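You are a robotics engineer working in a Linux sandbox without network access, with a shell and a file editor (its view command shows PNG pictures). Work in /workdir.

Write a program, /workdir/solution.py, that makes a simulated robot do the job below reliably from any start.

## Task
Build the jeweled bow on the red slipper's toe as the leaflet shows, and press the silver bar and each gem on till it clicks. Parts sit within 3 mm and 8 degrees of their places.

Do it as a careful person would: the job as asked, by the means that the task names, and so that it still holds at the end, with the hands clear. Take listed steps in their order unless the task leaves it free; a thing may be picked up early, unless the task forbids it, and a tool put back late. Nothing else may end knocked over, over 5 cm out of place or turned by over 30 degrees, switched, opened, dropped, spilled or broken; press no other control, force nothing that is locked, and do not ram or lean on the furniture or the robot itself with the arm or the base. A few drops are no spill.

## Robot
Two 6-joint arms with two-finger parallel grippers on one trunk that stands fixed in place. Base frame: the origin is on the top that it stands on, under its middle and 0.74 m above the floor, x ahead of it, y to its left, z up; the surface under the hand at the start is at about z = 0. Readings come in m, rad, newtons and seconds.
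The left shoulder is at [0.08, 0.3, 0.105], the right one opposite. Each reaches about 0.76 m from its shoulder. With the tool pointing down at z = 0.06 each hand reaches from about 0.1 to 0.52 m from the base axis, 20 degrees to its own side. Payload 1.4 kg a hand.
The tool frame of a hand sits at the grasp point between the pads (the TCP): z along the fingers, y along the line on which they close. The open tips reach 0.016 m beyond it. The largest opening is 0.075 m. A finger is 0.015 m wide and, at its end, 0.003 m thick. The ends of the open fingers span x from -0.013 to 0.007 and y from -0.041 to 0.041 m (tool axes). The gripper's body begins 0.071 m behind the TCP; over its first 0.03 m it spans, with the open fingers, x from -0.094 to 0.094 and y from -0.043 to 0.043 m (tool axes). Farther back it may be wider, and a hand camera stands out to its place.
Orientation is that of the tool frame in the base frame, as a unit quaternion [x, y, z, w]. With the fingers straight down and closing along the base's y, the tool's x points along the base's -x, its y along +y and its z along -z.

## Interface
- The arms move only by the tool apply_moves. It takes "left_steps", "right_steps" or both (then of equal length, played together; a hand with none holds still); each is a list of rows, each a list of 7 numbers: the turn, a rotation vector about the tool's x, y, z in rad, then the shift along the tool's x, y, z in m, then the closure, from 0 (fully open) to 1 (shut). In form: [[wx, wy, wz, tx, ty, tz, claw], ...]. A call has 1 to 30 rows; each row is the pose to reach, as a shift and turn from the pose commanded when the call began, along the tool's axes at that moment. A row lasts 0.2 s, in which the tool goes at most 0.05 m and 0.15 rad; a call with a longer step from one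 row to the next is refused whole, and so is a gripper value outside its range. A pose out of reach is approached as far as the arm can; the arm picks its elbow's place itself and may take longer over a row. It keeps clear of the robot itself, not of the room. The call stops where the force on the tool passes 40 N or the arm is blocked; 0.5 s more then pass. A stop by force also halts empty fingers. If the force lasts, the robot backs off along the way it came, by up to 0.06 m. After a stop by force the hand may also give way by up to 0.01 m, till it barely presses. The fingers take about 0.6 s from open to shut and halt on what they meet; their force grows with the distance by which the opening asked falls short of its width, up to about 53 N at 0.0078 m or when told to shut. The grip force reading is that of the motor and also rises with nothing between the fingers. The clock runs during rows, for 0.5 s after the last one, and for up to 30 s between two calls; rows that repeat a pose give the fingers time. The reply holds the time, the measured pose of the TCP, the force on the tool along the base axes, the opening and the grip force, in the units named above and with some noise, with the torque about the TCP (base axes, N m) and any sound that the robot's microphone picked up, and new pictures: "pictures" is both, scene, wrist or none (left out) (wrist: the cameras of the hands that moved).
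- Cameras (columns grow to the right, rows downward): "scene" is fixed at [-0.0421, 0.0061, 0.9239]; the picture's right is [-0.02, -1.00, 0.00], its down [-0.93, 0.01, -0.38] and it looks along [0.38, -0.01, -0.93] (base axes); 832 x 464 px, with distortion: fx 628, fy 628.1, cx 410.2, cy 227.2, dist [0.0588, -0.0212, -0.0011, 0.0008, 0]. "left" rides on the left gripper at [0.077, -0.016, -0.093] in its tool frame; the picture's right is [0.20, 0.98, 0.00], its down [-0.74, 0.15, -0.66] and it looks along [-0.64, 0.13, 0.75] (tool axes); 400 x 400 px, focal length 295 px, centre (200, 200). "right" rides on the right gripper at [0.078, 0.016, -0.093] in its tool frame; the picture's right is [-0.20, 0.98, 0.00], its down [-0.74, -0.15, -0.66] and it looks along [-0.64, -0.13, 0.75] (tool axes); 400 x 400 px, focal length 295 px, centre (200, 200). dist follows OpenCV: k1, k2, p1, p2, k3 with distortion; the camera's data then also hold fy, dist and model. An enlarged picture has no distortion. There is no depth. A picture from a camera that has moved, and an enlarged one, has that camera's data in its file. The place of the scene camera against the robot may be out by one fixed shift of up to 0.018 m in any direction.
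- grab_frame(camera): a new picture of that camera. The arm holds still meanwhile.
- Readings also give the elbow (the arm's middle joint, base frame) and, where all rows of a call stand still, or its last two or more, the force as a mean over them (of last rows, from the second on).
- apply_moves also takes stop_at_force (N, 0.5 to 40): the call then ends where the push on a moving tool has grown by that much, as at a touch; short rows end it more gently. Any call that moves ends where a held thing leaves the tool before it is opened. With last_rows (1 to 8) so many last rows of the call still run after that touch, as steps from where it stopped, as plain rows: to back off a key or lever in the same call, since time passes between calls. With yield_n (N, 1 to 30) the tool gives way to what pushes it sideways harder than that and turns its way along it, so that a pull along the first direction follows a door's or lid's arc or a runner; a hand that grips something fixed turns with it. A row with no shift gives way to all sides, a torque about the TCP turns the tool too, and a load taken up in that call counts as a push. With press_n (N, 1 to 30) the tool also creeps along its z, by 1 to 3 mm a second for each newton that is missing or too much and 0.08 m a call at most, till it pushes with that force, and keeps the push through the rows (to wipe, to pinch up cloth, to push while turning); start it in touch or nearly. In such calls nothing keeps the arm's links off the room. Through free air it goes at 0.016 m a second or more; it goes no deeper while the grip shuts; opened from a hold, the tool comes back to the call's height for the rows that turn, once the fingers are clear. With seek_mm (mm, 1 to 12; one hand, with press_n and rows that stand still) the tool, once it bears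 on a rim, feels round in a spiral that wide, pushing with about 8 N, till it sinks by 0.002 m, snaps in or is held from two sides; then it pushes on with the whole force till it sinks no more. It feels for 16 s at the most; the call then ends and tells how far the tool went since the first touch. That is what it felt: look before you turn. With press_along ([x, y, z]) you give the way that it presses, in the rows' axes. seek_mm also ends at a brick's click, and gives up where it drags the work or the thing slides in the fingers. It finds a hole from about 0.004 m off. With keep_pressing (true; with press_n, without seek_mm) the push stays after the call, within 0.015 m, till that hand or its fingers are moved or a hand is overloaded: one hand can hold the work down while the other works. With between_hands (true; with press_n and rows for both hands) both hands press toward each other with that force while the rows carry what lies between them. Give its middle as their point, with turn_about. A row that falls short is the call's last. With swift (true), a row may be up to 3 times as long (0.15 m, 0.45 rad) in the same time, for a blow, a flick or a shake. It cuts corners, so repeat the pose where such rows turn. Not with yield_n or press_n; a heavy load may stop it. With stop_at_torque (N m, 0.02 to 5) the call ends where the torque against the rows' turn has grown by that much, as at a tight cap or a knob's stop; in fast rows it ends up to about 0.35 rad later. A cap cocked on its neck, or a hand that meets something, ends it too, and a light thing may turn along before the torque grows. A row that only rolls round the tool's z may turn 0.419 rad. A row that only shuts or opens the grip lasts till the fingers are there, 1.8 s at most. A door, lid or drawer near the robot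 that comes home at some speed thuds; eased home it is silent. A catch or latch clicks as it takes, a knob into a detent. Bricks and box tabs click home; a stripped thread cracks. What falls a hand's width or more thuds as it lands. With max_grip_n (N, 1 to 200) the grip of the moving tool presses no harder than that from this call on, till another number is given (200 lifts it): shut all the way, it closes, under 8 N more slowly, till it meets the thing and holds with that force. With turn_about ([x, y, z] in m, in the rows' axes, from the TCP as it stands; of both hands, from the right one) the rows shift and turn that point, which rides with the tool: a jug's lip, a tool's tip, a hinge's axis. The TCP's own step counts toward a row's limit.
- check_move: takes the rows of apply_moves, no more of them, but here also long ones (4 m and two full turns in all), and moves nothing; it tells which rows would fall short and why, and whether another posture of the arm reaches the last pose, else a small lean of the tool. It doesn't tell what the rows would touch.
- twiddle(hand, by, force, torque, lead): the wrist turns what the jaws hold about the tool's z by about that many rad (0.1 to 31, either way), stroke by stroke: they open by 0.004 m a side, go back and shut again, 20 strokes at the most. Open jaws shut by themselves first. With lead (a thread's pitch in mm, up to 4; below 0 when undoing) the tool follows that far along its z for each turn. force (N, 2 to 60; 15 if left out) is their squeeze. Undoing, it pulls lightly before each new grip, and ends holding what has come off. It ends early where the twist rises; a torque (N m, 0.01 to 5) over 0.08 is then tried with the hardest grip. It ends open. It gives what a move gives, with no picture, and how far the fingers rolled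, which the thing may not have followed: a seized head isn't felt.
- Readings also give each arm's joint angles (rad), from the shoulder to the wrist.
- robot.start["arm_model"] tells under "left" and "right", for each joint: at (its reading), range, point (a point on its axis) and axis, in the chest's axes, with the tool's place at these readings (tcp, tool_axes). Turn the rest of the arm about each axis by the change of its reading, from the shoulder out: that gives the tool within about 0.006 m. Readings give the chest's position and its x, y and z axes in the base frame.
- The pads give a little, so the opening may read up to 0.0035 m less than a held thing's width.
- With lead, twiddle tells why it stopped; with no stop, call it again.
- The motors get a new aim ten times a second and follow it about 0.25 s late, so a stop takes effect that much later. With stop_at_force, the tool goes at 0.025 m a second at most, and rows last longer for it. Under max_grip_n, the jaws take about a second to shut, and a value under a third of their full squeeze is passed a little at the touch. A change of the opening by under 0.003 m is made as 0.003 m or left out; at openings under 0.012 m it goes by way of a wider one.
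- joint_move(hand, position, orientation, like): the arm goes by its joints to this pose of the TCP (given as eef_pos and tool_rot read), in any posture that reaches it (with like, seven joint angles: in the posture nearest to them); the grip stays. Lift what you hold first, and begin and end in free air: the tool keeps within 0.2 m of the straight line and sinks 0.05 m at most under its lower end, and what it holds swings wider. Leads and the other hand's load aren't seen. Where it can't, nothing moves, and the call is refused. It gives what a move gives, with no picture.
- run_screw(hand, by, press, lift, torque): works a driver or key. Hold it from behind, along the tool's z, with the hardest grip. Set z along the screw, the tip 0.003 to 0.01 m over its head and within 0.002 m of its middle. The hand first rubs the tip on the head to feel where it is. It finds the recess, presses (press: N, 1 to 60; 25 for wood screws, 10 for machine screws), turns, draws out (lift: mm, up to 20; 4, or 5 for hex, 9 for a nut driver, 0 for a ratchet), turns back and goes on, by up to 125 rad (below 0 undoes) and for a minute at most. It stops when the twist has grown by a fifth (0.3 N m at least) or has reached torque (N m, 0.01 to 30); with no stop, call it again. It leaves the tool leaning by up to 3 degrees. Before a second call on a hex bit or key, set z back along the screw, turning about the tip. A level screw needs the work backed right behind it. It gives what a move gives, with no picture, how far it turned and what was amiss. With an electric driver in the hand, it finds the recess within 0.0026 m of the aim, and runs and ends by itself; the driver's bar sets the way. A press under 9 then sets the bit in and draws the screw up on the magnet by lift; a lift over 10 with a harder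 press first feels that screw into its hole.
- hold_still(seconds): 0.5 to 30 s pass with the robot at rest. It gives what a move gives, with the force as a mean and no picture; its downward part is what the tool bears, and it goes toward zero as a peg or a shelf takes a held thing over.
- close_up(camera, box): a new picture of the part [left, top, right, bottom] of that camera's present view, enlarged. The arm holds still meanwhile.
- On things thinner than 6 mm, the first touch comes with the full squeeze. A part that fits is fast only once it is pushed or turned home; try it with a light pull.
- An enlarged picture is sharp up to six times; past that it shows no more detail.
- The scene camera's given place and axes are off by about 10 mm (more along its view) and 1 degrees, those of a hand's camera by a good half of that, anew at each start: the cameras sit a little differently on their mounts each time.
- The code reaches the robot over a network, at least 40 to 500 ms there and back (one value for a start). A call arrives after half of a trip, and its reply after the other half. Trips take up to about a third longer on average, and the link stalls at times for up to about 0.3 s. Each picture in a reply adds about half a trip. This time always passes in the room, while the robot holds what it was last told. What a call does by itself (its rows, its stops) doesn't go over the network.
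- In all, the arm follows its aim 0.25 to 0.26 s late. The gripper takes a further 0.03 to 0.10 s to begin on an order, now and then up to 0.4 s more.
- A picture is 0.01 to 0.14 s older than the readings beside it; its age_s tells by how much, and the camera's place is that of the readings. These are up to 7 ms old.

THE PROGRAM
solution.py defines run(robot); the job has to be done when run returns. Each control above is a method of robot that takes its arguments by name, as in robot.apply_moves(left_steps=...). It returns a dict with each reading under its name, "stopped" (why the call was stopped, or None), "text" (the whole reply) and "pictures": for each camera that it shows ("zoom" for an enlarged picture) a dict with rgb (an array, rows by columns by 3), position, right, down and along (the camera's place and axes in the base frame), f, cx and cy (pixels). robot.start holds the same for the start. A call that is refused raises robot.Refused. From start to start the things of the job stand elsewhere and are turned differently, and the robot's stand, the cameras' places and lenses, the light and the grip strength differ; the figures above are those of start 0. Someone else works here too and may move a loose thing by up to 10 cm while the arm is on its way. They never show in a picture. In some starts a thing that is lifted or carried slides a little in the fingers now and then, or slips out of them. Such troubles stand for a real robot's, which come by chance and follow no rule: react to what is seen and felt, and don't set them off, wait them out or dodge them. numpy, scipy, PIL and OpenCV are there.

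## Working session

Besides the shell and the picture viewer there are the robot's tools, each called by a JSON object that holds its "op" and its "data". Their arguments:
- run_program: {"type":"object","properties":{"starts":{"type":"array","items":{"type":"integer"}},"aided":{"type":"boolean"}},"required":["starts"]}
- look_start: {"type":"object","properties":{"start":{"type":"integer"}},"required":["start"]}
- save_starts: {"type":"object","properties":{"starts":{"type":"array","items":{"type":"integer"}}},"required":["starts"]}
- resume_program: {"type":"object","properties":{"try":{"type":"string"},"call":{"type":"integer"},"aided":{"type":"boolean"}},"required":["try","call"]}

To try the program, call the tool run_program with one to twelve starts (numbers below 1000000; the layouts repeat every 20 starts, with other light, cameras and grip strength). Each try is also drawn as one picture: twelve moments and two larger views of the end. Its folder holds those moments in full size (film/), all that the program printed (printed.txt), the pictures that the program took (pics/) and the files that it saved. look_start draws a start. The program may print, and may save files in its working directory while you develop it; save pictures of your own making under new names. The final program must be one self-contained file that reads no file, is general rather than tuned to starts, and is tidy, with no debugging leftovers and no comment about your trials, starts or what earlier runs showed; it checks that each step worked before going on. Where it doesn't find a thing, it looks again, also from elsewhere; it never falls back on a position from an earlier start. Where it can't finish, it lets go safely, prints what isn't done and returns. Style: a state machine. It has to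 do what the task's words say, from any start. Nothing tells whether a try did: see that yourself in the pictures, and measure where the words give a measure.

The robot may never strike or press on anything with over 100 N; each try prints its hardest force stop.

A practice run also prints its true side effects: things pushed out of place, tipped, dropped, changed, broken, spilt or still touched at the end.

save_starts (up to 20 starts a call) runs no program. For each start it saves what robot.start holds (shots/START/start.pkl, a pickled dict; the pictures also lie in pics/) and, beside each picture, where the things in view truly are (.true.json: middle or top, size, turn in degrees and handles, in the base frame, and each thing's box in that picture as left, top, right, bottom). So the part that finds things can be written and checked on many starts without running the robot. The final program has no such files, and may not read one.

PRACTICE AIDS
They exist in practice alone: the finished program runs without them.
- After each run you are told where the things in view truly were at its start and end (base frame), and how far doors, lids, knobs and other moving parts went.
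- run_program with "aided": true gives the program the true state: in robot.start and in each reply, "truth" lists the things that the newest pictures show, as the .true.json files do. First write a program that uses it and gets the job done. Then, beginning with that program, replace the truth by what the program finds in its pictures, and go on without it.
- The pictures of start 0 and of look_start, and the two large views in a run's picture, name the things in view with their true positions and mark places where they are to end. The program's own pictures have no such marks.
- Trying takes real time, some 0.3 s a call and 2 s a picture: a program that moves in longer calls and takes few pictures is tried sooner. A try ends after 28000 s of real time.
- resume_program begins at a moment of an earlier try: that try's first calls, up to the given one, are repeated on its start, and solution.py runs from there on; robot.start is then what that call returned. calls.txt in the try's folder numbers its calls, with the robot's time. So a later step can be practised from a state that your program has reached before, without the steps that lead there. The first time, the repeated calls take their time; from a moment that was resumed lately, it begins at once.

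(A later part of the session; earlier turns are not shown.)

{"op": "run_program", "data": {"starts": [200,203,209,214,216,218,219,210], "aided": true}}

```text
start 200: the program ran to its end; ended at 725 s after 292 calls; force stops 0; side effects: none; picture: runs/022_start200/film.png
truly, at the start (base frame, m): ribbon tail piece middle [0.295, 0.135, 0.023], turned -90.0 degrees; large bow middle [0.425, 0.2, 0.024], turned -90.0 degrees; small bow middle [0.435, -0.18, 0.023], turned -90.0 degrees; setting bar middle [0.31, 0.23, 0.024], turned 0.0 degrees; square gem middle [0.361, -0.061, 0.018], turned 27.0 degrees; round gem middle [0.225, -0.272, 0.006], turned -150.0 degrees; round gem middle [0.267, -0.159, 0.021], turned 159.0 degrees; round gem middle [0.477, -0.252, 0.018], turned -75.0 degrees; round gem middle [0.471, 0.075, 0.018], turned 159.0 degrees; bow leaflet middle [0.614, 0.104, 0.133], turned -86.0 degrees; flat glitter slipper middle [0.36, 0.01, 0.048], turned -90.0 degrees; bow work board middle [0.36, 0.01, 0.014], turned -90.0 degrees
truly, at the end (base frame, m): ribbon tail piece middle [0.276, 0.009, 0.064], turned -90.0 degrees; large bow middle [0.297, 0.009, 0.07], turned 90.0 degrees; small bow middle [0.297, 0.009, 0.077], turned -90.0 degrees; setting bar middle [0.297, 0.009, 0.085], turned -89.0 degrees; square gem middle [0.297, 0.009, 0.092], turned 1.0 degrees; round gem middle [0.296, 0.028, 0.092], turned -164.0 degrees; round gem middle [0.297, -0.011, 0.092], turned 166.0 degrees; round gem middle [0.297, -0.028, 0.092], turned -14.0 degrees; round gem middle [0.296, 0.046, 0.092], turned -13.0 degrees; flat glitter slipper middle [0.359, 0.01, 0.048], turned -89.0 degrees; bow work board middle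 [0.36, 0.01, 0.014], turned -90.0 degrees; bow leaflet middle [0.614, 0.104, 0.133], turned -86.0 degrees
Setback: the left arm was stopped: the held thing left the tool (injected)
Setback: the fingers do not get round the ribbon
Setback: the small bow is not where it was
Setback: the right arm was stopped: the held thing left the tool (injected)
Setback: the right arm was stopped: the held thing left the tool (injected)

start 203: the program ran to its end; ended at 462 s after 176 calls; force stops 1, the hardest at 41 N; side effects: none; picture: runs/022_start203/film.png
truly, at the start (base frame, m): ribbon tail piece middle [0.195, 0.435, 0.023], turned -90.0 degrees; large bow middle [0.325, 0.5, 0.024], turned -90.0 degrees; small bow middle [0.335, 0.12, 0.023], turned -90.0 degrees; setting bar middle [0.21, 0.53, 0.024], turned 0.0 degrees; square gem middle [0.242, 0.189, 0.021], turned 122.0 degrees; round gem middle [0.212, 0.069, 0.021], turned 155.0 degrees; round gem middle [0.093, 0.127, 0.006], turned 58.0 degrees; round gem middle [0.3, 0.017, 0.006], turned -155.0 degrees; round gem middle [0.369, 0.381, 0.018], turned -95.0 degrees; bow leaflet middle [0.501, 0.324, 0.133], turned -89.0 degrees; flat glitter slipper middle [0.26, 0.31, 0.048], turned -90.0 degrees; bow work board middle [0.26, 0.31, 0.014], turned -90.0 degrees
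truly, at the end (base frame, m): ribbon tail piece middle [0.244, 0.363, 0.033], turned -58.0 degrees; large bow middle [0.325, 0.499, 0.024], turned -90.0 degrees; small bow middle [0.335, 0.119, 0.023], turned -90.0 degrees; setting bar middle [0.21, 0.529, 0.024], turned 0.0 degrees; square gem middle [0.242, 0.188, 0.021], turned 122.0 degrees; round gem middle [0.212, 0.068, 0.021], turned 155.0 degrees; round gem middle [0.093, 0.127, 0.006], turned 58.0 degrees; round gem middle [0.3, 0.017, 0.006], turned -155.0 degrees; round gem middle [0.369, 0.38, 0.018], turned -95.0 degrees; flat glitter slipper middle [0.26, 0.308, 0.048], turned -90.0 degrees; bow work board middle [0.26, 0.309, 0.014], turned -90.0 degrees; bow leaflet middle [0.501, 0.324, 0.133], turned -89.0 degrees
Setback: the left arm was stopped: the held thing left the tool (injected)
Setback: the left arm was stopped: stopped in row 8 (left hand): the force on the tool passed its limit at 41 N (the readings are from after the stop); the commanded pose is now the measured one
Setback: the hand did not get the ribbon
Setback: the fingers do not get round the ribbon
Setback: the fingers do not get round the ribbon
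Setback: the fingers do not get round the ribbon
Setback: the fingers do not get round the ribbon
Setback: the fingers do not get round the ribbon
Setback: the fingers do not get round the ribbon
Setback: the fingers do not get round the ribbon
Not done: the ribbon is not fitted
Not done: the large bow is not fitted
Not done: the small bow is not fitted
Not done: the silver bar is not fitted
Not done: the red gem is not fitted
Not done: the green gem is not fitted
Not done: the green gem is not fitted
Not done: the blue gem is not fitted
Not done: the blue gem is not fitted

start 209: the program ran to its end; ended at 592 s after 263 calls; force stops 0; side effects: none; picture: runs/022_start209/film.png
truly, at the start (base frame, m): ribbon tail piece middle [0.295, 0.385, 0.023], turned -90.0 degrees; large bow middle [0.425, 0.45, 0.024], turned -90.0 degrees; small bow middle [0.435, 0.07, 0.023], turned -90.0 degrees; setting bar middle [0.31, 0.48, 0.024], turned 0.0 degrees; round gem middle [0.292, -0.012, 0.018], turned 65.0 degrees; round gem middle [0.285, 0.173, 0.018], turned 119.0 degrees; round gem middle [0.259, 0.111, 0.021], turned -95.0 degrees; round gem middle [0.369, 0.347, 0.018], turned 110.0 degrees; flat glitter slipper middle [0.36, 0.26, 0.048], turned -90.0 degrees; bow work board middle [0.36, 0.26, 0.014], turned -90.0 degrees; bow leaflet middle [0.619, 0.347, 0.133], turned -90.0 degrees
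truly, at the end (base frame, m): ribbon tail piece middle [0.277, 0.262, 0.064], turned -91.0 degrees; large bow middle [0.298, 0.262, 0.07], turned -89.0 degrees; small bow middle [0.297, 0.262, 0.077], turned -90.0 degrees; setting bar middle [0.297, 0.262, 0.085], turned -91.0 degrees; square gem middle [0.297, 0.262, 0.092], turned -91.0 degrees; round gem middle [0.298, 0.281, 0.092], turned 104.0 degrees; round gem middle [0.297, 0.242, 0.092], turned 135.0 degrees; round gem middle [0.297, 0.225, 0.092], turned -75.0 degrees; round gem middle [0.298, 0.299, 0.092], turned -165.0 degrees; flat glitter slipper middle [0.359, 0.261, 0.048], turned -91.0 degrees; bow work board middle [0.36, 0.26, 0.014], turned -90.0 degrees; bow leaflet middle [0.619, 0.347, 0.133], turned -90.0 degrees
Setback: the left arm was stopped: the held thing left the tool (injected)
Setback: the left arm was stopped: the held thing left the tool (injected)
Setback: the left arm was stopped: the held thing left the tool (injected)
Setback: the left arm was stopped: the held thing left the tool (injected)

start 214: the program ran to its end; ended at 260 s after 112 calls; force stops 0; side effects: none; picture: runs/022_start214/film.png
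truly, at the start (base frame, m): ribbon tail piece middle [0.295, 0.385, 0.023], turned -90.0 degrees; large bow middle [0.425, 0.45, 0.024], turned -90.0 degrees; small bow middle [0.435, 0.07, 0.023], turned -90.0 degrees; setting bar middle [0.31, 0.48, 0.024], turned 0.0 degrees; square gem middle [0.381, 0.101, 0.018], turned -11.0 degrees; round gem middle [0.292, 0.179, 0.018], turned -29.0 degrees; round gem middle [0.45, -0.001, 0.018], turned -1.0 degrees; round gem middle [0.413, 0.358, 0.018], turned 12.0 degrees; flat glitter slipper middle [0.36, 0.26, 0.048], turned -90.0 degrees; bow work board middle [0.36, 0.26, 0.014], turned -90.0 degrees; bow leaflet middle [0.601, 0.294, 0.133], turned -91.0 degrees
truly, at the end (base frame, m): ribbon tail piece middle [0.278, 0.259, 0.065], turned -89.0 degrees; large bow middle [0.298, 0.26, 0.071], turned -90.0 degrees; small bow middle [0.337, 0.23, 0.062], turned -86.0 degrees; setting bar middle [0.31, 0.48, 0.024], turned 0.0 degrees; square gem middle [0.381, 0.101, 0.018], turned -11.0 degrees; round gem middle [0.292, 0.179, 0.018], turned -29.0 degrees; round gem middle [0.28, 0.017, 0.021], turned 87.0 degrees; round gem middle [0.45, -0.001, 0.018], turned -1.0 degrees; round gem middle [0.413, 0.358, 0.018], turned 12.0 degrees; flat glitter slipper middle [0.36, 0.26, 0.048], turned -90.0 degrees; bow work board middle [0.36, 0.26, 0.014], turned -90.0 degrees; bow leaflet middle [0.601, 0.294, 0.133], turned -91.0 degrees
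Setback: the left arm was stopped: the held thing left the tool (injected)
Setback: the left arm was stopped: the held thing left the tool (injected)
Setback: no hand can take the small bow where it lies
Setback: no hand can take the small bow where it lies
Setback: no hand can take the small bow where it lies
Setback: no hand can take the small bow where it lies
Setback: no hand can take the small bow where it lies
Setback: no hand can take the small bow where it lies
Setback: no hand can take the small bow where it lies
Setback: no hand can take the small bow where it lies
Setback: no hand can take the small bow where it lies
Setback: no hand can take the small bow where it lies
Not done: the small bow is not fitted
Not done: the silver bar is not fitted
Not done: the red gem is not fitted
Not done: the green gem is not fitted
Not done: the green gem is not fitted
Not done: the blue gem is not fitted
Not done: the blue gem is not fitted

start 216: the program ran to its end; ended at 394 s after 158 calls; force stops 0; side effects: none; picture: runs/022_start216/film.png
truly, at the start (base frame, m): ribbon tail piece middle [0.195, 0.385, 0.023], turned -90.0 degrees; large bow middle [0.325, 0.45, 0.024], turned -90.0 degrees; small bow middle [0.335, 0.07, 0.023], turned -90.0 degrees; setting bar middle [0.21, 0.48, 0.024], turned 0.0 degrees; square gem middle [0.234, 0.128, 0.021], turned 143.0 degrees; round gem middle [0.148, 0.005, 0.018], turned 55.0 degrees; round gem middle [0.165, 0.058, 0.021], turned 165.0 degrees; round gem middle [0.322, -0.003, 0.018], turned -25.0 degrees; round gem middle [0.249, 0.349, 0.018], turned -149.0 degrees; flat glitter slipper middle [0.26, 0.26, 0.048], turned -90.0 degrees; bow work board middle [0.26, 0.26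, 0.014], turned -90.0 degrees
truly, at the end (base frame, m): ribbon tail piece middle [0.25, 0.353, 0.02], turned -109.0 degrees; large bow middle [0.325, 0.45, 0.024], turned -90.0 degrees; small bow middle [0.335, 0.07, 0.023], turned -90.0 degrees; setting bar middle [0.21, 0.48, 0.024], turned 0.0 degrees; square gem middle [0.234, 0.128, 0.021], turned 143.0 degrees; round gem middle [0.148, 0.005, 0.018], turned 55.0 degrees; round gem middle [0.165, 0.058, 0.021], turned 165.0 degrees; round gem middle [0.322, -0.003, 0.018], turned -25.0 degrees; round gem middle [0.227, 0.325, 0.018], turned -125.0 degrees; flat glitter slipper middle [0.26, 0.26, 0.048], turned -90.0 degrees; bow work board middle [0.26, 0.26, 0.014], turned -90.0 degrees
Setback: the fingers do not get round the ribbon
Setback: the fingers do not get round the ribbon
Setback: the hand did not get the ribbon
Setback: the fingers do not get round the ribbon
Setback: the hand did not get the ribbon
Setback: the hand did not get the ribbon
Setback: the hand did not get the ribbon
Setback: the fingers do not get round the ribbon
Setback: the fingers do not get round the ribbon
Setback: the fingers do not get round the ribbon
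Not done: the ribbon is not fitted
Not done: the large bow is not fitted
Not done: the small bow is not fitted
Not done: the silver bar is not fitted
Not done: the red gem is not fitted
Not done: the green gem is not fitted
Not done: the green gem is not fitted
Not done: the blue gem is not fitted
Not done: the blue gem is not fitted

start 218: the program ran to its end; ended at 459 s after 163 calls; force stops 0; side effects: none; picture: runs/022_start218/film.png
truly, at the start (base frame, m): ribbon tail piece middle [0.245, 0.285, 0.023], turned -90.0 degrees; large bow middle [0.375, 0.35, 0.024], turned -90.0 degrees; small bow middle [0.385, -0.03, 0.023], turned -90.0 degrees; setting bar middle [0.26, 0.38, 0.024], turned 0.0 degrees; square gem middle [0.361, 0.073, 0.018], turned -108.0 degrees; round gem middle [0.193, -0.02, 0.018], turned 57.0 degrees; round gem middle [0.235, -0.058, 0.021], turned 127.0 degrees; round gem middle [0.261, -0.103, 0.018], turned 77.0 degrees; round gem middle [0.427, 0.001, 0.018], turned 28.0 degrees; flat glitter slipper middle [0.31, 0.16, 0.048], turned -90.0 degrees; bow work board middle [0.31, 0.16, 0.014], turned -90.0 degrees; bow leaflet middle [0.571, 0.08, 0.133], turned -88.0 degrees
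truly, at the end (base frame, m): ribbon tail piece middle [0.228, 0.161, 0.065], turned -90.0 degrees; large bow middle [0.247, 0.161, 0.071], turned 90.0 degrees; small bow middle [0.283, 0.139, 0.062], turned -94.0 degrees; setting bar middle [0.26, 0.38, 0.024], turned 0.0 degrees; square gem middle [0.361, 0.073, 0.018], turned -109.0 degrees; round gem middle [0.427, 0.001, 0.018], turned 28.0 degrees; flat glitter slipper middle [0.31, 0.16, 0.048], turned -91.0 degrees; bow work board middle [0.31, 0.16, 0.014], turned -90.0 degrees; bow leaflet middle [0.571, 0.08, 0.133], turned -88.0 degrees
Setback: the left arm was stopped: the held thing left the tool (injected)
Setback: the left arm was stopped: the held thing left the tool (injected)
The small bow is nowhere to be seen
Not done: the small bow is not fitted
Not done: the silver bar is not fitted
Not done: the red gem is not fitted
Not done: the green gem is not fitted
Not done: the green gem is not fitted
Not done: the blue gem is not fitted
Not done: the blue gem is not fitted

start 219: the program ran to its end; ended at 578 s after 219 calls; force stops 0; side effects: bow gem2 is still touched; picture: runs/022_start219/film.png
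truly, at the start (base frame, m): ribbon tail piece middle [0.295, 0.335, 0.023], turned -90.0 degrees; large bow middle [0.425, 0.4, 0.024], turned -90.0 degrees; small bow middle [0.435, 0.02, 0.023], turned -90.0 degrees; setting bar middle [0.31, 0.43, 0.024], turned 0.0 degrees; square gem middle [0.398, 0.097, 0.018], turned -144.0 degrees; round gem middle [0.428, -0.091, 0.006], turned -49.0 degrees; round gem middle [0.386, -0.039, 0.018], turned 149.0 degrees; round gem middle [0.346, -0.02, 0.021], turned -70.0 degrees; round gem middle [0.413, 0.315, 0.018], turned -64.0 degrees; flat glitter slipper middle [0.36, 0.21, 0.048], turned -90.0 degrees; bow work board middle [0.36, 0.21, 0.014], turned -90.0 degrees; bow leaflet middle [0.606, 0.26, 0.133], turned -87.0 degrees
truly, at the end (base frame, m): ribbon tail piece middle [0.277, 0.211, 0.064], turned -91.0 degrees; large bow middle [0.298, 0.211, 0.07], turned -90.0 degrees; round gem middle [0.391, -0.082, 0.006], turned 109.0 degrees; round gem middle [0.346, -0.02, 0.021], turned -70.0 degrees; bow work board middle [0.36, 0.21, 0.014], turned -90.0 degrees; flat glitter slipper middle [0.36, 0.21, 0.048], turned -90.0 degrees; bow leaflet middle [0.606, 0.26, 0.133], turned -87.0 degrees
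Setback: the left arm was stopped: the held thing left the tool (injected)
Setback: the silver bar is not where it was
Setback: the left arm was stopped: the held thing left the tool (injected)
Setback: the green gem is not where it was
Setback: the left arm cannot reach there
Setback: the left arm cannot reach there
Setback: the left arm cannot reach there
Setback: the left arm cannot reach there
Setback: the left arm cannot reach there
Setback: the left arm cannot reach there
Setback: the left arm cannot reach there
Setback: the left arm cannot reach there
Setback: the left arm cannot reach there
Not done: the green gem is not fitted
Not done: the blue gem is not fitted
Not done: the blue gem is not fitted

start 210: the program ran to its end; ended at 756 s after 311 calls; force stops 0; side effects: none; picture: runs/022_start210/film.png
truly, at the start (base frame, m): ribbon tail piece middle [0.295, 0.335, 0.023], turned -90.0 degrees; large bow middle [0.425, 0.4, 0.024], turned -90.0 degrees; small bow middle [0.435, 0.02, 0.023], turned -90.0 degrees; setting bar middle [0.31, 0.43, 0.024], turned 0.0 degrees; square gem middle [0.396, 0.102, 0.018], turned 90.0 degrees; round gem middle [0.439, -0.069, 0.018], turned 4.0 degrees; round gem middle [0.329, -0.121, 0.006], turned 179.0 degrees; round gem middle [0.233, 0.007, 0.006], turned -100.0 degrees; round gem middle [0.313, 0.103, 0.021], turned -117.0 degrees; flat glitter slipper middle [0.36, 0.21, 0.048], turned -90.0 degrees; bow work board middle [0.36, 0.21, 0.014], turned -90.0 degrees; bow leaflet middle [0.621, 0.251, 0.133], turned -92.0 degrees
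truly, at the end (base frame, m): ribbon tail piece middle [0.277, 0.213, 0.064], turned -91.0 degrees; large bow middle [0.297, 0.212, 0.07], turned -91.0 degrees; small bow middle [0.297, 0.212, 0.077], turned -91.0 degrees; setting bar middle [0.297, 0.213, 0.085], turned -90.0 degrees; square gem middle [0.297, 0.213, 0.092], turned 179.0 degrees; round gem middle [0.297, 0.232, 0.092], turned 16.0 degrees; round gem middle [0.297, 0.193, 0.092], turned 45.0 degrees; round gem middle [0.297, 0.176, 0.092], turned 164.0 degrees; round gem middle [0.297, 0.25, 0.092], turned 75.0 degrees; flat glitter slipper middle [0.359, 0.211, 0.048], turned -91.0 degrees; bow work board middle [0.36, 0.21, 0.014], turned -90.0 degrees; bow leaflet middle [0.621, 0.251, 0.133], turned -92.0 degrees
Setback: the left arm was stopped: the held thing left the tool (injected)
Setback: the left arm was stopped: the held thing left the tool (injected)
Setback: the left arm was stopped: the held thing left the tool (injected)
Setback: the left arm was stopped: the held thing left the tool (injected)
Setback: the fingers do not get round the blue gem
Setback: the fingers do not get round the blue gem
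```

```bash
cd /workdir && wc -l src/*.py && ls runs | tail -20 && ls keep dev
```

```text
    95 src/a_base.py
    83 src/b_kin.py
   191 src/c_shapes.py
   254 src/d_track.py
    83 src/e_find.py
   102 src/f_world.py
   390 src/g_arm.py
   312 src/h_see.py
   242 src/i_plan.py
   417 src/j_job.py
  2169 total
021_start102
021_start103
021_start104
021_start106
021_start107
021_start109
021_start110
021_start114
021_start116
021_start117
021_start118
021_start119
022_start200
022_start203
022_start209
022_start210
022_start214
022_start216
022_start218
022_start219
dev:
bar1.py
cal.py
cal2.pkl
camposes.pkl
colors.py
cv.py
dist.py
ed.py
exp1.py
exp2.py
exp3.py
exp4.py
exp5.py
exp6.py
exp_common.py
fing.pkl
fing.py
fing2.py
fing3.py
gem1.py
geo.pkl
geo.py
geo2.pkl
geo2.py
geo3.py
hook.py
inject.py
jl.py
lib.py
ml.py
ortho.py
r1.py
r2.py
replay.py
scenecal.pkl
st1.py
t10.py
t11.py
t12.py
t13.py
t14.py
t15.py
t16.py
t17.py
t2.py
t3.py
t4.py
t5.py
t6.py
t7.py
t8.py
t9.py
tru.py
world0.py

keep:
src_017
src_019
src_021
```

```bash
cd /workdir && cat src/j_job.py
```

```text
# ---------------------------------------------------------------- the job

RINGS = (0.0007, 0.0015, 0.0023, 0.0031)
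ATTEMPTS = 3
SETBACKS = 10


class Job:
    """The state machine. Each state is a method that returns the next state."""

    def __init__(self, robot):
        self.robot, self.world, self.arms = robot, World(), []
        self.step = self.setbacks = self.attempt = self.ring = 0
        self.thing = self.plan = self.origin = self.scene = None
        self.lookouts, self.blanks = None, []

    def run(self):
        state = self.survey
        while state:
            try:
                state = state()
            except (Trouble, self.robot.Refused) as trouble:
                print(f"Setback: {trouble}")
                self.setbacks += 1
                state = None if state == self.finish else self.recover if self.setbacks <= SETBACKS else self.finish
        for kind, _, _ in STEPS[self.step:]:
            print(f"Not done: the {kind.name} is not fitted")

    # ----- looking about

    def overview(self, corners=None):
        """A picture of the scene camera: all of it, or the part that shows these points."""
        size = self.robot.start["pictures"]["scene"]["rgb"].shape[1::-1]
        box = [0, 0, *size]
        if corners is not None:
            uv = np.clip(self.scene.project(carry(self.scene.board, corners)), 0, size)
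            box = [int(v) for v in (*uv.min(0), *uv.max(0))]
        view = View(self.robot.close_up(camera="scene", box=box)["pictures"]["zoom"])
        if corners is not None:
            view.set_white(self.scene.white)
        return view

    def notice(self, view, T, hand=(), searching=False):
        """Takes note of the loose things in a picture that are lost or only roughly known."""
        world = self.world
        for kind in (RED_GEM, GREEN_GEM, BLUE_GEM):
            vague = [t for t in world.things if t.kind is kind and not t.sure and not t.seated]
            for X in spot_gems(view, T, world, kind, vague, searching) if vague else []:
                near = [t for t in vague if t.T is not None and np.linalg.norm(t.middle() - X) < 0.025]
                lost = [t for t in vague if t.T is None and not self.blank(X)]
                for gem in (near + lost)[:1]:
                    gem.guess(frame(None, X - kind.shape.middle))
                    vague.remove(gem)
        for thing in world.things:
            if thing.T is None and not thing.kind.gem:
                found = [P for P in spot_parts(view, T, world, thing, hand) if not self.blank(P[:3, 3])]
                thing.guess(found[0] if found else None)

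    def blank(self, X):
        return any(np.linalg.norm((X - spot)[:2]) < 0.012 for spot in self.blanks)

    def use(self, arm):
        """Gets the other arm out of the way; an arm that is used for the first time finds its bearings."""
        arm.other.park()
        if arm.ready:
            return
        arm.find_fingers()
        side, seen, last = np.sign(arm.foot()[1]), 0, None
        for x, y in [(-0.06, 0.1), (-0.04, -0.1), (-0.06, 0.2), (0.04, 0.22), (-0.1, 0.26), (0.04, 0.1)]:
            X = np.array([x, y * side, 0.015])
            found = vantage(arm, X, 0.26, last) if seen < 2 else None
            if found:
                seen += arm.look(arm.travel(found[1], 0.05, pictures="wrist")).located
                last = unit(X - arm.camera()[:3, 3])
        if not seen:
            raise Trouble(f"the {arm.side} camera does not show the board")
        arm.ready = True

    def watch(self, X, distance, unlike=None, thing=None):
        """Brings the handier camera to the point X and takes a picture."""
        found = {arm: vantage(arm, X, distance, unlike, thing) for arm in self.arms}
        cost = {arm: v[0] + 6 * np.linalg.norm(X - arm.foot()) + 2 * (not arm.ready) for arm, v in found.items() if v}
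        if not cost:
            raise Trouble("no camera gets near enough")
        arm = min(cost, key=cost.get)
        self.use(arm)
        pose = (vantage(arm, X, distance, unlike, thing) or found[arm])[1]
        return arm, arm.look(arm.travel(pose, 0.05, pictures="wrist"), [thing])

    def size_up(self, arm, view):
        """Measures the thing whose turn it is; tells whether it is in view."""
        found = (see_gem if self.thing.kind.gem else see_part)(arm, view, self.thing)
        self.thing.sure = found
        if found:
            self.notice(view, inv(arm.camera()), arm.hand())
        return found

    def find_grip(self, arm, near):
        """Measures how the held thing sits, allowing more if it seems to have slid."""
        fit = see_held(arm, near, (0.7, 2, 0.7), (1.0, 0.3, 0.7))
        if fit.share < 0.75:
            slid = see_held(arm, near, (1.5, 8, 1.5), (3, 0.4, 3))
            fit = slid if slid.share > fit.share + 0.15 else fit
        if fit.share < 0.4:
            raise Trouble(f"the {arm.held.kind.name} is not in the hand as it should be")
        arm.grip = fit.T

    def find_stack(self, arm, near):
        """Measures where the slipper stands; tells whether enough of it is in view."""
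        top = crown(self.world)
        bows = [t for t in self.world.things if t.seated and t.kind in (LARGE_BOW, SMALL_BOW) and t not in top]
        for things, turn, shift, merit in ((top, 0.8, 1.5, 0.6), (top + bows, 0.8, 1.5, 0.5), (top + bows, 3, 5, 0.5)):
            fit = see_stack(arm, near, things, turn, shift)
            if fit.merit > merit:
                self.world.move_stack(fit.T)
                return True
        return False

    def stack_picture(self, arm, view):
        X = grid([-0.03, 0.015], [-0.05, 0.05], [0, 0.025]) * (1 if crown(self.world) else 0.5)
        return arm.close_up(view, carry(inv(arm.camera()) @ self.world.plate, X), 1.1)

    def goal(self, above):
        """The hand's pose that puts the held thing so far above its seat."""
        return lifted(self.world.seat(self.step) @ self.plan.turn @ inv(self.plan.arm.grip), above)

    def offset(self):
        """Where the held thing is, from its seat."""
        return (self.plan.arm.pose() @ self.plan.arm.grip - self.world.seat(self.step))[:3, 3]

    def way(self):
        """The direction to press in: down, and inward near the bar's ends so that the slipper stays upright."""
        return unit(self.world.plate[:3, :3] @ [0, -STEPS[self.step][1] / 250, -1])

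    # ----- states

    def survey(self):
        """Finds the board, the leaflet and the gems, and draws the arms back."""
        world, view = self.world, self.overview()
        fit = find_board(view, [(BOARD, np.eye(4))] + world.stack() + world.loose())
        if fit.share < 0.4:
            raise Trouble("the board is not in view")
        self.scene, view.board, board = view, fit.T, view.pose @ fit.T
        world.base = inv(flat(*board[:2, 3], 0, yaw_of(board)))
        world.leaflet = find_leaflet(view, fit.T, world.fixed() + world.stack() + world.loose()).T
        left, right = self.arms = [Arm(self.robot, side, world) for side in ("left", "right")]
        left.other, right.other = right, left
        for arm in self.arms:
            arm.white = view.white
            arm.go(arm.sweep([arm.aimed(), arm.rest]))
        self.notice(self.overview(grid([-0.2, 0.2], [-0.36, 0.36], [0])), self.scene.board)
        return self.inspect

    def inspect(self):
        """Measures where the slipper stands."""
        last = None
        for _ in range(3):
            arm, view = self.watch(self.world.plate[:3, 3], 0.17, last)
            if self.find_stack(arm, self.stack_picture(arm, view)):
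                return self.choose
            last = unit(self.world.plate[:3, 3] - arm.camera()[:3, 3])
        raise Trouble("the slipper is not in view")

    def choose(self):
        if self.step == len(STEPS):
            return self.finish
        kind = STEPS[self.step][0]
        known = [t for t in self.world.things if t.kind is kind and not t.seated and t.T is not None]
        if not known:
            return self.search
        self.thing = self.thing if self.thing in known else known[0]
        return self.think if self.thing.sure or not (kind.gem or self.setbacks) else self.locate

    def search(self):
        """Takes one more picture in search of a lost part: first from above, then by the hands' cameras."""
        if self.lookouts is None:
            spots = grid([-0.17, -0.06, 0.06], np.arange(-0.36, 0.37, 0.12), [0.012])
            last = np.zeros(3) if self.origin is None else self.origin[:3, 3]
            self.lookouts = list(spots[np.argsort(-np.linalg.norm(spots - last, axis=1))])
            for arm in self.arms:
                arm.park()
            self.notice(self.overview(grid([-0.26, 0.2], [-0.44, 0.44], [0])), self.scene.board, searching=True)
        elif self.lookouts:
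            X = self.lookouts.pop()
            if any(vantage(arm, X, 0.24) for arm in self.arms):
                arm, view = self.watch(X, 0.24)
                self.notice(view, inv(arm.camera()), arm.hand(), searching=True)
        else:
            print(f"The {STEPS[self.step][0].name} is nowhere to be seen")
            return self.finish
        return self.choose

    def locate(self):
        """Measures the part from near by; if it does not plainly lie level, from more than one side."""
        thing, last, found = self.thing, None, False
        self.origin, distance = thing.T, 0.17 if thing.kind.gem else 0.2
        for _ in range(3):
            if not any(vantage(arm, thing.middle(), distance) for arm in self.arms):
                break
            arm, view = self.watch(thing.middle(), distance, last, thing)
            before, second, last = thing.T, last is not None, unit(thing.middle() - arm.camera()[:3, 3])
            if not self.size_up(arm, view):
                thing.T = before
            found |= thing.sure
            if thing.sure and thing.plain and (second or thing.level) or second and not found:
                break
        if not found:
            self.blanks.append(thing.middle())
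            thing.guess(None)
            return self.choose
        self.lookouts, self.blanks, thing.sure = None, [], True
        return self.think

    def think(self):
        self.plan = plan_move(self.world, self.arms, self.thing, self.world.seat(self.step))
        self.use(self.plan.arm)
        return self.approach

    def approach(self):
        """Goes over the part and makes sure that it still lies as planned."""
        thing, arm, grasp, before = self.thing, self.plan.arm, self.plan.grasp, self.thing.T
        thing.tried.append((arm.side, before @ grasp.T))
        view = arm.look(arm.travel(lifted(before @ grasp.T, HOVER), grasp.opening, pictures="wrist"), [thing])
        if not (thing.sure and hidden(arm, thing) > 0.55 or self.size_up(arm, view)):
            thing.T = before
            raise Trouble(f"the {thing.kind.name} is not where it was")
        thing.T = min((thing.T @ turn for turn in thing.kind.symmetries), key=lambda T: apart(before, T)[1])
        moved, turned = apart(before @ grasp.T, thing.T @ grasp.T)
        if (moved > 0.005 or turned > 17 * DEG or self.plan.rest is None and not thing.level
                or not arm.allowed(lifted(thing.T @ grasp.T, -0.001))):
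            self.setbacks += 0.5
            return self.think if self.setbacks <= SETBACKS else self.finish
        return self.pick

    def pick(self):
        thing, arm, grasp = self.thing, self.plan.arm, self.plan.grasp
        goal = thing.T @ grasp.T
        for _ in range(3):
            arm.settle(lifted(goal, 0.012))
            arm.settle(goal, touching=True)
            miss = np.abs(arm.pose() - goal)[:3, 3].max()
            if miss < (0.0012 if thing.kind.gem else 0.002):
                break
        if miss > 0.0045:
            raise Trouble(f"the fingers do not get round the {thing.kind.name}")
        arm.set_fingers(0)
        if abs(arm.width + 0.0013 - grasp.width) > 0.0025:
            raise Trouble(f"the hand did not get the {thing.kind.name}")
        slip = unstep(inv(arm.pose()) @ goal) * [0, 1, 0, 1, 0, 1]
        arm.held, arm.grip, self.origin, self.attempt = thing, step(slip) @ inv(grasp.T), thing.T, 0
        thing.guess(None)
        arm.line(lifted(goal, HOVER))
        return self.bring if self.plan.rest is None else self.set_down

    def set_down(self):
        """Puts the held part down, to take it anew."""
        thing, arm, rest = self.thing, self.plan.arm, self.plan.rest
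        view = arm.look(arm.travel(lifted(rest @ inv(arm.grip), HOVER), pictures="wrist"))
        fit = see_held(arm, framed(arm, view, thing), (1, 4, 1), (1.5, 0.3, 1.5))
        goal, arm.grip = rest @ inv(arm.grip), fit.T if fit.share > 0.5 else arm.grip
        lowest = lambda T: carry(T, thing.shape.points)[:, 2].min()
        arm.settle(lifted(goal, lowest(rest) - lowest(goal @ arm.grip) - 0.001), touching=True)
        arm.set_fingers(self.plan.grasp.opening)
        thing.guess(arm.pose() @ arm.grip)
        arm.held = None
        arm.line(lifted(goal, HOVER))
        self.setbacks += 0.5
        return self.locate if self.setbacks <= SETBACKS else self.finish

    def bring(self):
        self.plan.arm.travel(self.goal(self.thing.kind.depth + 0.022))
        return self.align

    def align(self):
        """Measures part and seat in one view, and brings the one just over the other."""
        thing, arm, kind = self.thing, self.plan.arm, self.thing.kind
        view = arm.look(arm.settle(self.goal(kind.depth + 0.007), pictures="wrist"))
        near = framed(arm, view, thing)
        self.find_grip(arm, near)
        if kind.clicks:
            self.find_stack(arm, self.stack_picture(arm, view) if kind.gem else near)
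        for _ in range(2):
            arm.settle(self.goal(kind.depth + 0.002))
            if np.linalg.norm(self.offset()[:2]) < 0.001:
                break
        self.ring, arm.clicked = 0, False
        return self.insert

    def insert(self):
        """Feels for the pins or the socket with a light touch, in ever wider rings."""
        arm, kind = self.plan.arm, self.thing.kind
        arm.feel(self.goal(kind.depth), arm.grip[:3, 3], RINGS[self.ring])
        self.ring += 1
        sunk, last = kind.depth - self.offset()[2], self.ring == len(RINGS)
        if kind.clicks and (kind.gem or last or sunk > 0.0012) and sunk > -0.003:
            return self.press
        if not kind.clicks and sunk > 0.002:
            return self.lower
        return self.retry if last or sunk < -0.003 else self.insert

    def lower(self):
        """Slides the part down the pins."""
        self.world.move_stack(shifted(self.world.plate, self.offset() * [0.6, 0.6, 0]))
        self.plan.arm.settle(self.goal(-0.001), touching=True)
        return self.release if self.offset()[2] < 0.004 else self.retry

    def press(self):
        arm, kind = self.plan.arm, self.thing.kind
        arm.press(arm.grip[:3, 3], self.way(), kind.pushes)
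        if arm.clicked:
            return self.release
        if kind.gem:
            return self.examine
        return self.insert if self.ring < len(RINGS) else self.retry

    def examine(self):
        """Looks whether a gem that did not click is in its socket, so that it may be let go and tamped."""
        arm = self.plan.arm
        view = arm.look()
        self.find_grip(arm, framed(arm, view, self.thing))
        self.find_stack(arm, self.stack_picture(arm, view))
        upright = tilt_of(arm.pose() @ arm.grip) < 7 * DEG
        if upright and np.linalg.norm(self.offset()[:2]) < 0.0018 and self.offset()[2] < 0.003:
            return self.release
        return self.insert if self.ring < 2 else self.retry

    def retry(self):
        arm, kind = self.plan.arm, self.thing.kind
        arm.line(lifted(arm.pose(), kind.depth + 0.012 - self.offset()[2]), pace=0.004)
        self.attempt += 1
        if self.attempt == ATTEMPTS:
            raise Trouble(f"the {kind.name} does not go into its seat")
        return self.align

    def release(self):
        thing, arm = self.thing, self.plan.arm
        arm.set_fingers(self.plan.grasp.width + 0.008)
        thing.T, arm.held = self.world.seat(self.step) @ self.plan.turn, None
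        arm.line(self.goal(thing.kind.depth + 0.022))
        return self.advance if arm.clicked else self.check

    def check(self):
        """Looks whether a part that was let go without a click lies in its seat."""
        thing, arm, seat = self.thing, self.plan.arm, self.thing.T
        view = arm.look(arm.settle(self.goal(thing.kind.depth + 0.025), opening=0.06, pictures="wrist"))
        near = self.stack_picture(arm, view)
        if thing.kind.clicks:
            thing.T = lifted(seat, 0.001)
            self.find_stack(arm, near)
            fit = see_thing(arm, near, thing, 2, (1, 1, 0.5))
            if fit.merit > 0.4 and np.linalg.norm((fit.T - self.world.seat(self.step))[:2, 3]) < 0.002:
                return self.tamp
        else:
            thing.seated = True
            thing.seated = self.find_stack(arm, near)
            if thing.seated:
                return self.advance
        thing.guess(lifted(seat, thing.kind.depth / 2))
        raise Trouble(f"the {thing.kind.name} does not lie in its seat")

    def tamp(self):
        """Presses a part that lies in its seat from above, with the shut fingertips."""
        thing, arm = self.thing, self.plan.arm
        goal, tip = tamping(arm, thing, self.world.seat(self.step))
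        arm.look(arm.travel(lifted(goal, 0.02), 0, pictures="wrist"))
        arm.settle(lifted(goal, 0.006))
        arm.settle(lifted(goal, -0.001), pace=0.002, touching=True)
        arm.press(tip, self.way(), BAR.pushes)
        arm.line(lifted(goal, 0.025))
        if not arm.clicked:
            raise Trouble(f"the {thing.kind.name} does not click")
        return self.advance

    def advance(self):
        self.thing.T, self.thing.seated = self.world.seat(self.step) @ self.plan.turn, True
        self.step, self.setbacks, self.thing = self.step + 1, 0, None
        return self.choose

    def recover(self):
        """Gets the hands clear after a setback, and has the part put down or looked for anew."""
        if not self.arms:
            return self.survey
        thing, world = self.thing, self.world
        for arm in self.arms:
            if arm.held:
                arm.set_fingers(0)
            if arm.held and arm.width < self.plan.grasp.width / 2:
                T = arm.pose() @ arm.grip
                thing.guess(flat(*T[:2, 3], world.floor(T[:3, 3], world.scene())[0], yaw_of(T)))
                arm.held = None
                if self.plan.rest is None and np.linalg.norm(self.offset()[:2]) < 0.004:
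                    thing.T, arm.clicked = world.seat(self.step) @ self.plan.turn, False
                    arm.line(self.goal(thing.kind.depth + 0.022))
                    return self.check
            elif not arm.held and arm.width > 0.004 > arm.opening:
                arm.set_fingers(min(arm.width + 0.01, OPENING))
            if arm.clearance([arm.q])[0] < 0.008:
                arm.line(lifted(arm.pose(), HOVER))
            if arm.held:
                self.plan = plan_shift(world, [arm], thing, {arm: [(0, self.plan.grasp)]}, [arm])
                return self.set_down
        if thing:
            thing.sure = False
        return self.choose

    def finish(self):
        """Puts down anything still held and draws the hands back."""
        for arm in self.arms:
            if arm.held:
                self.plan.rest = self.origin
                self.set_down()
            arm.park()


def run(robot):
    Job(robot).run()
```

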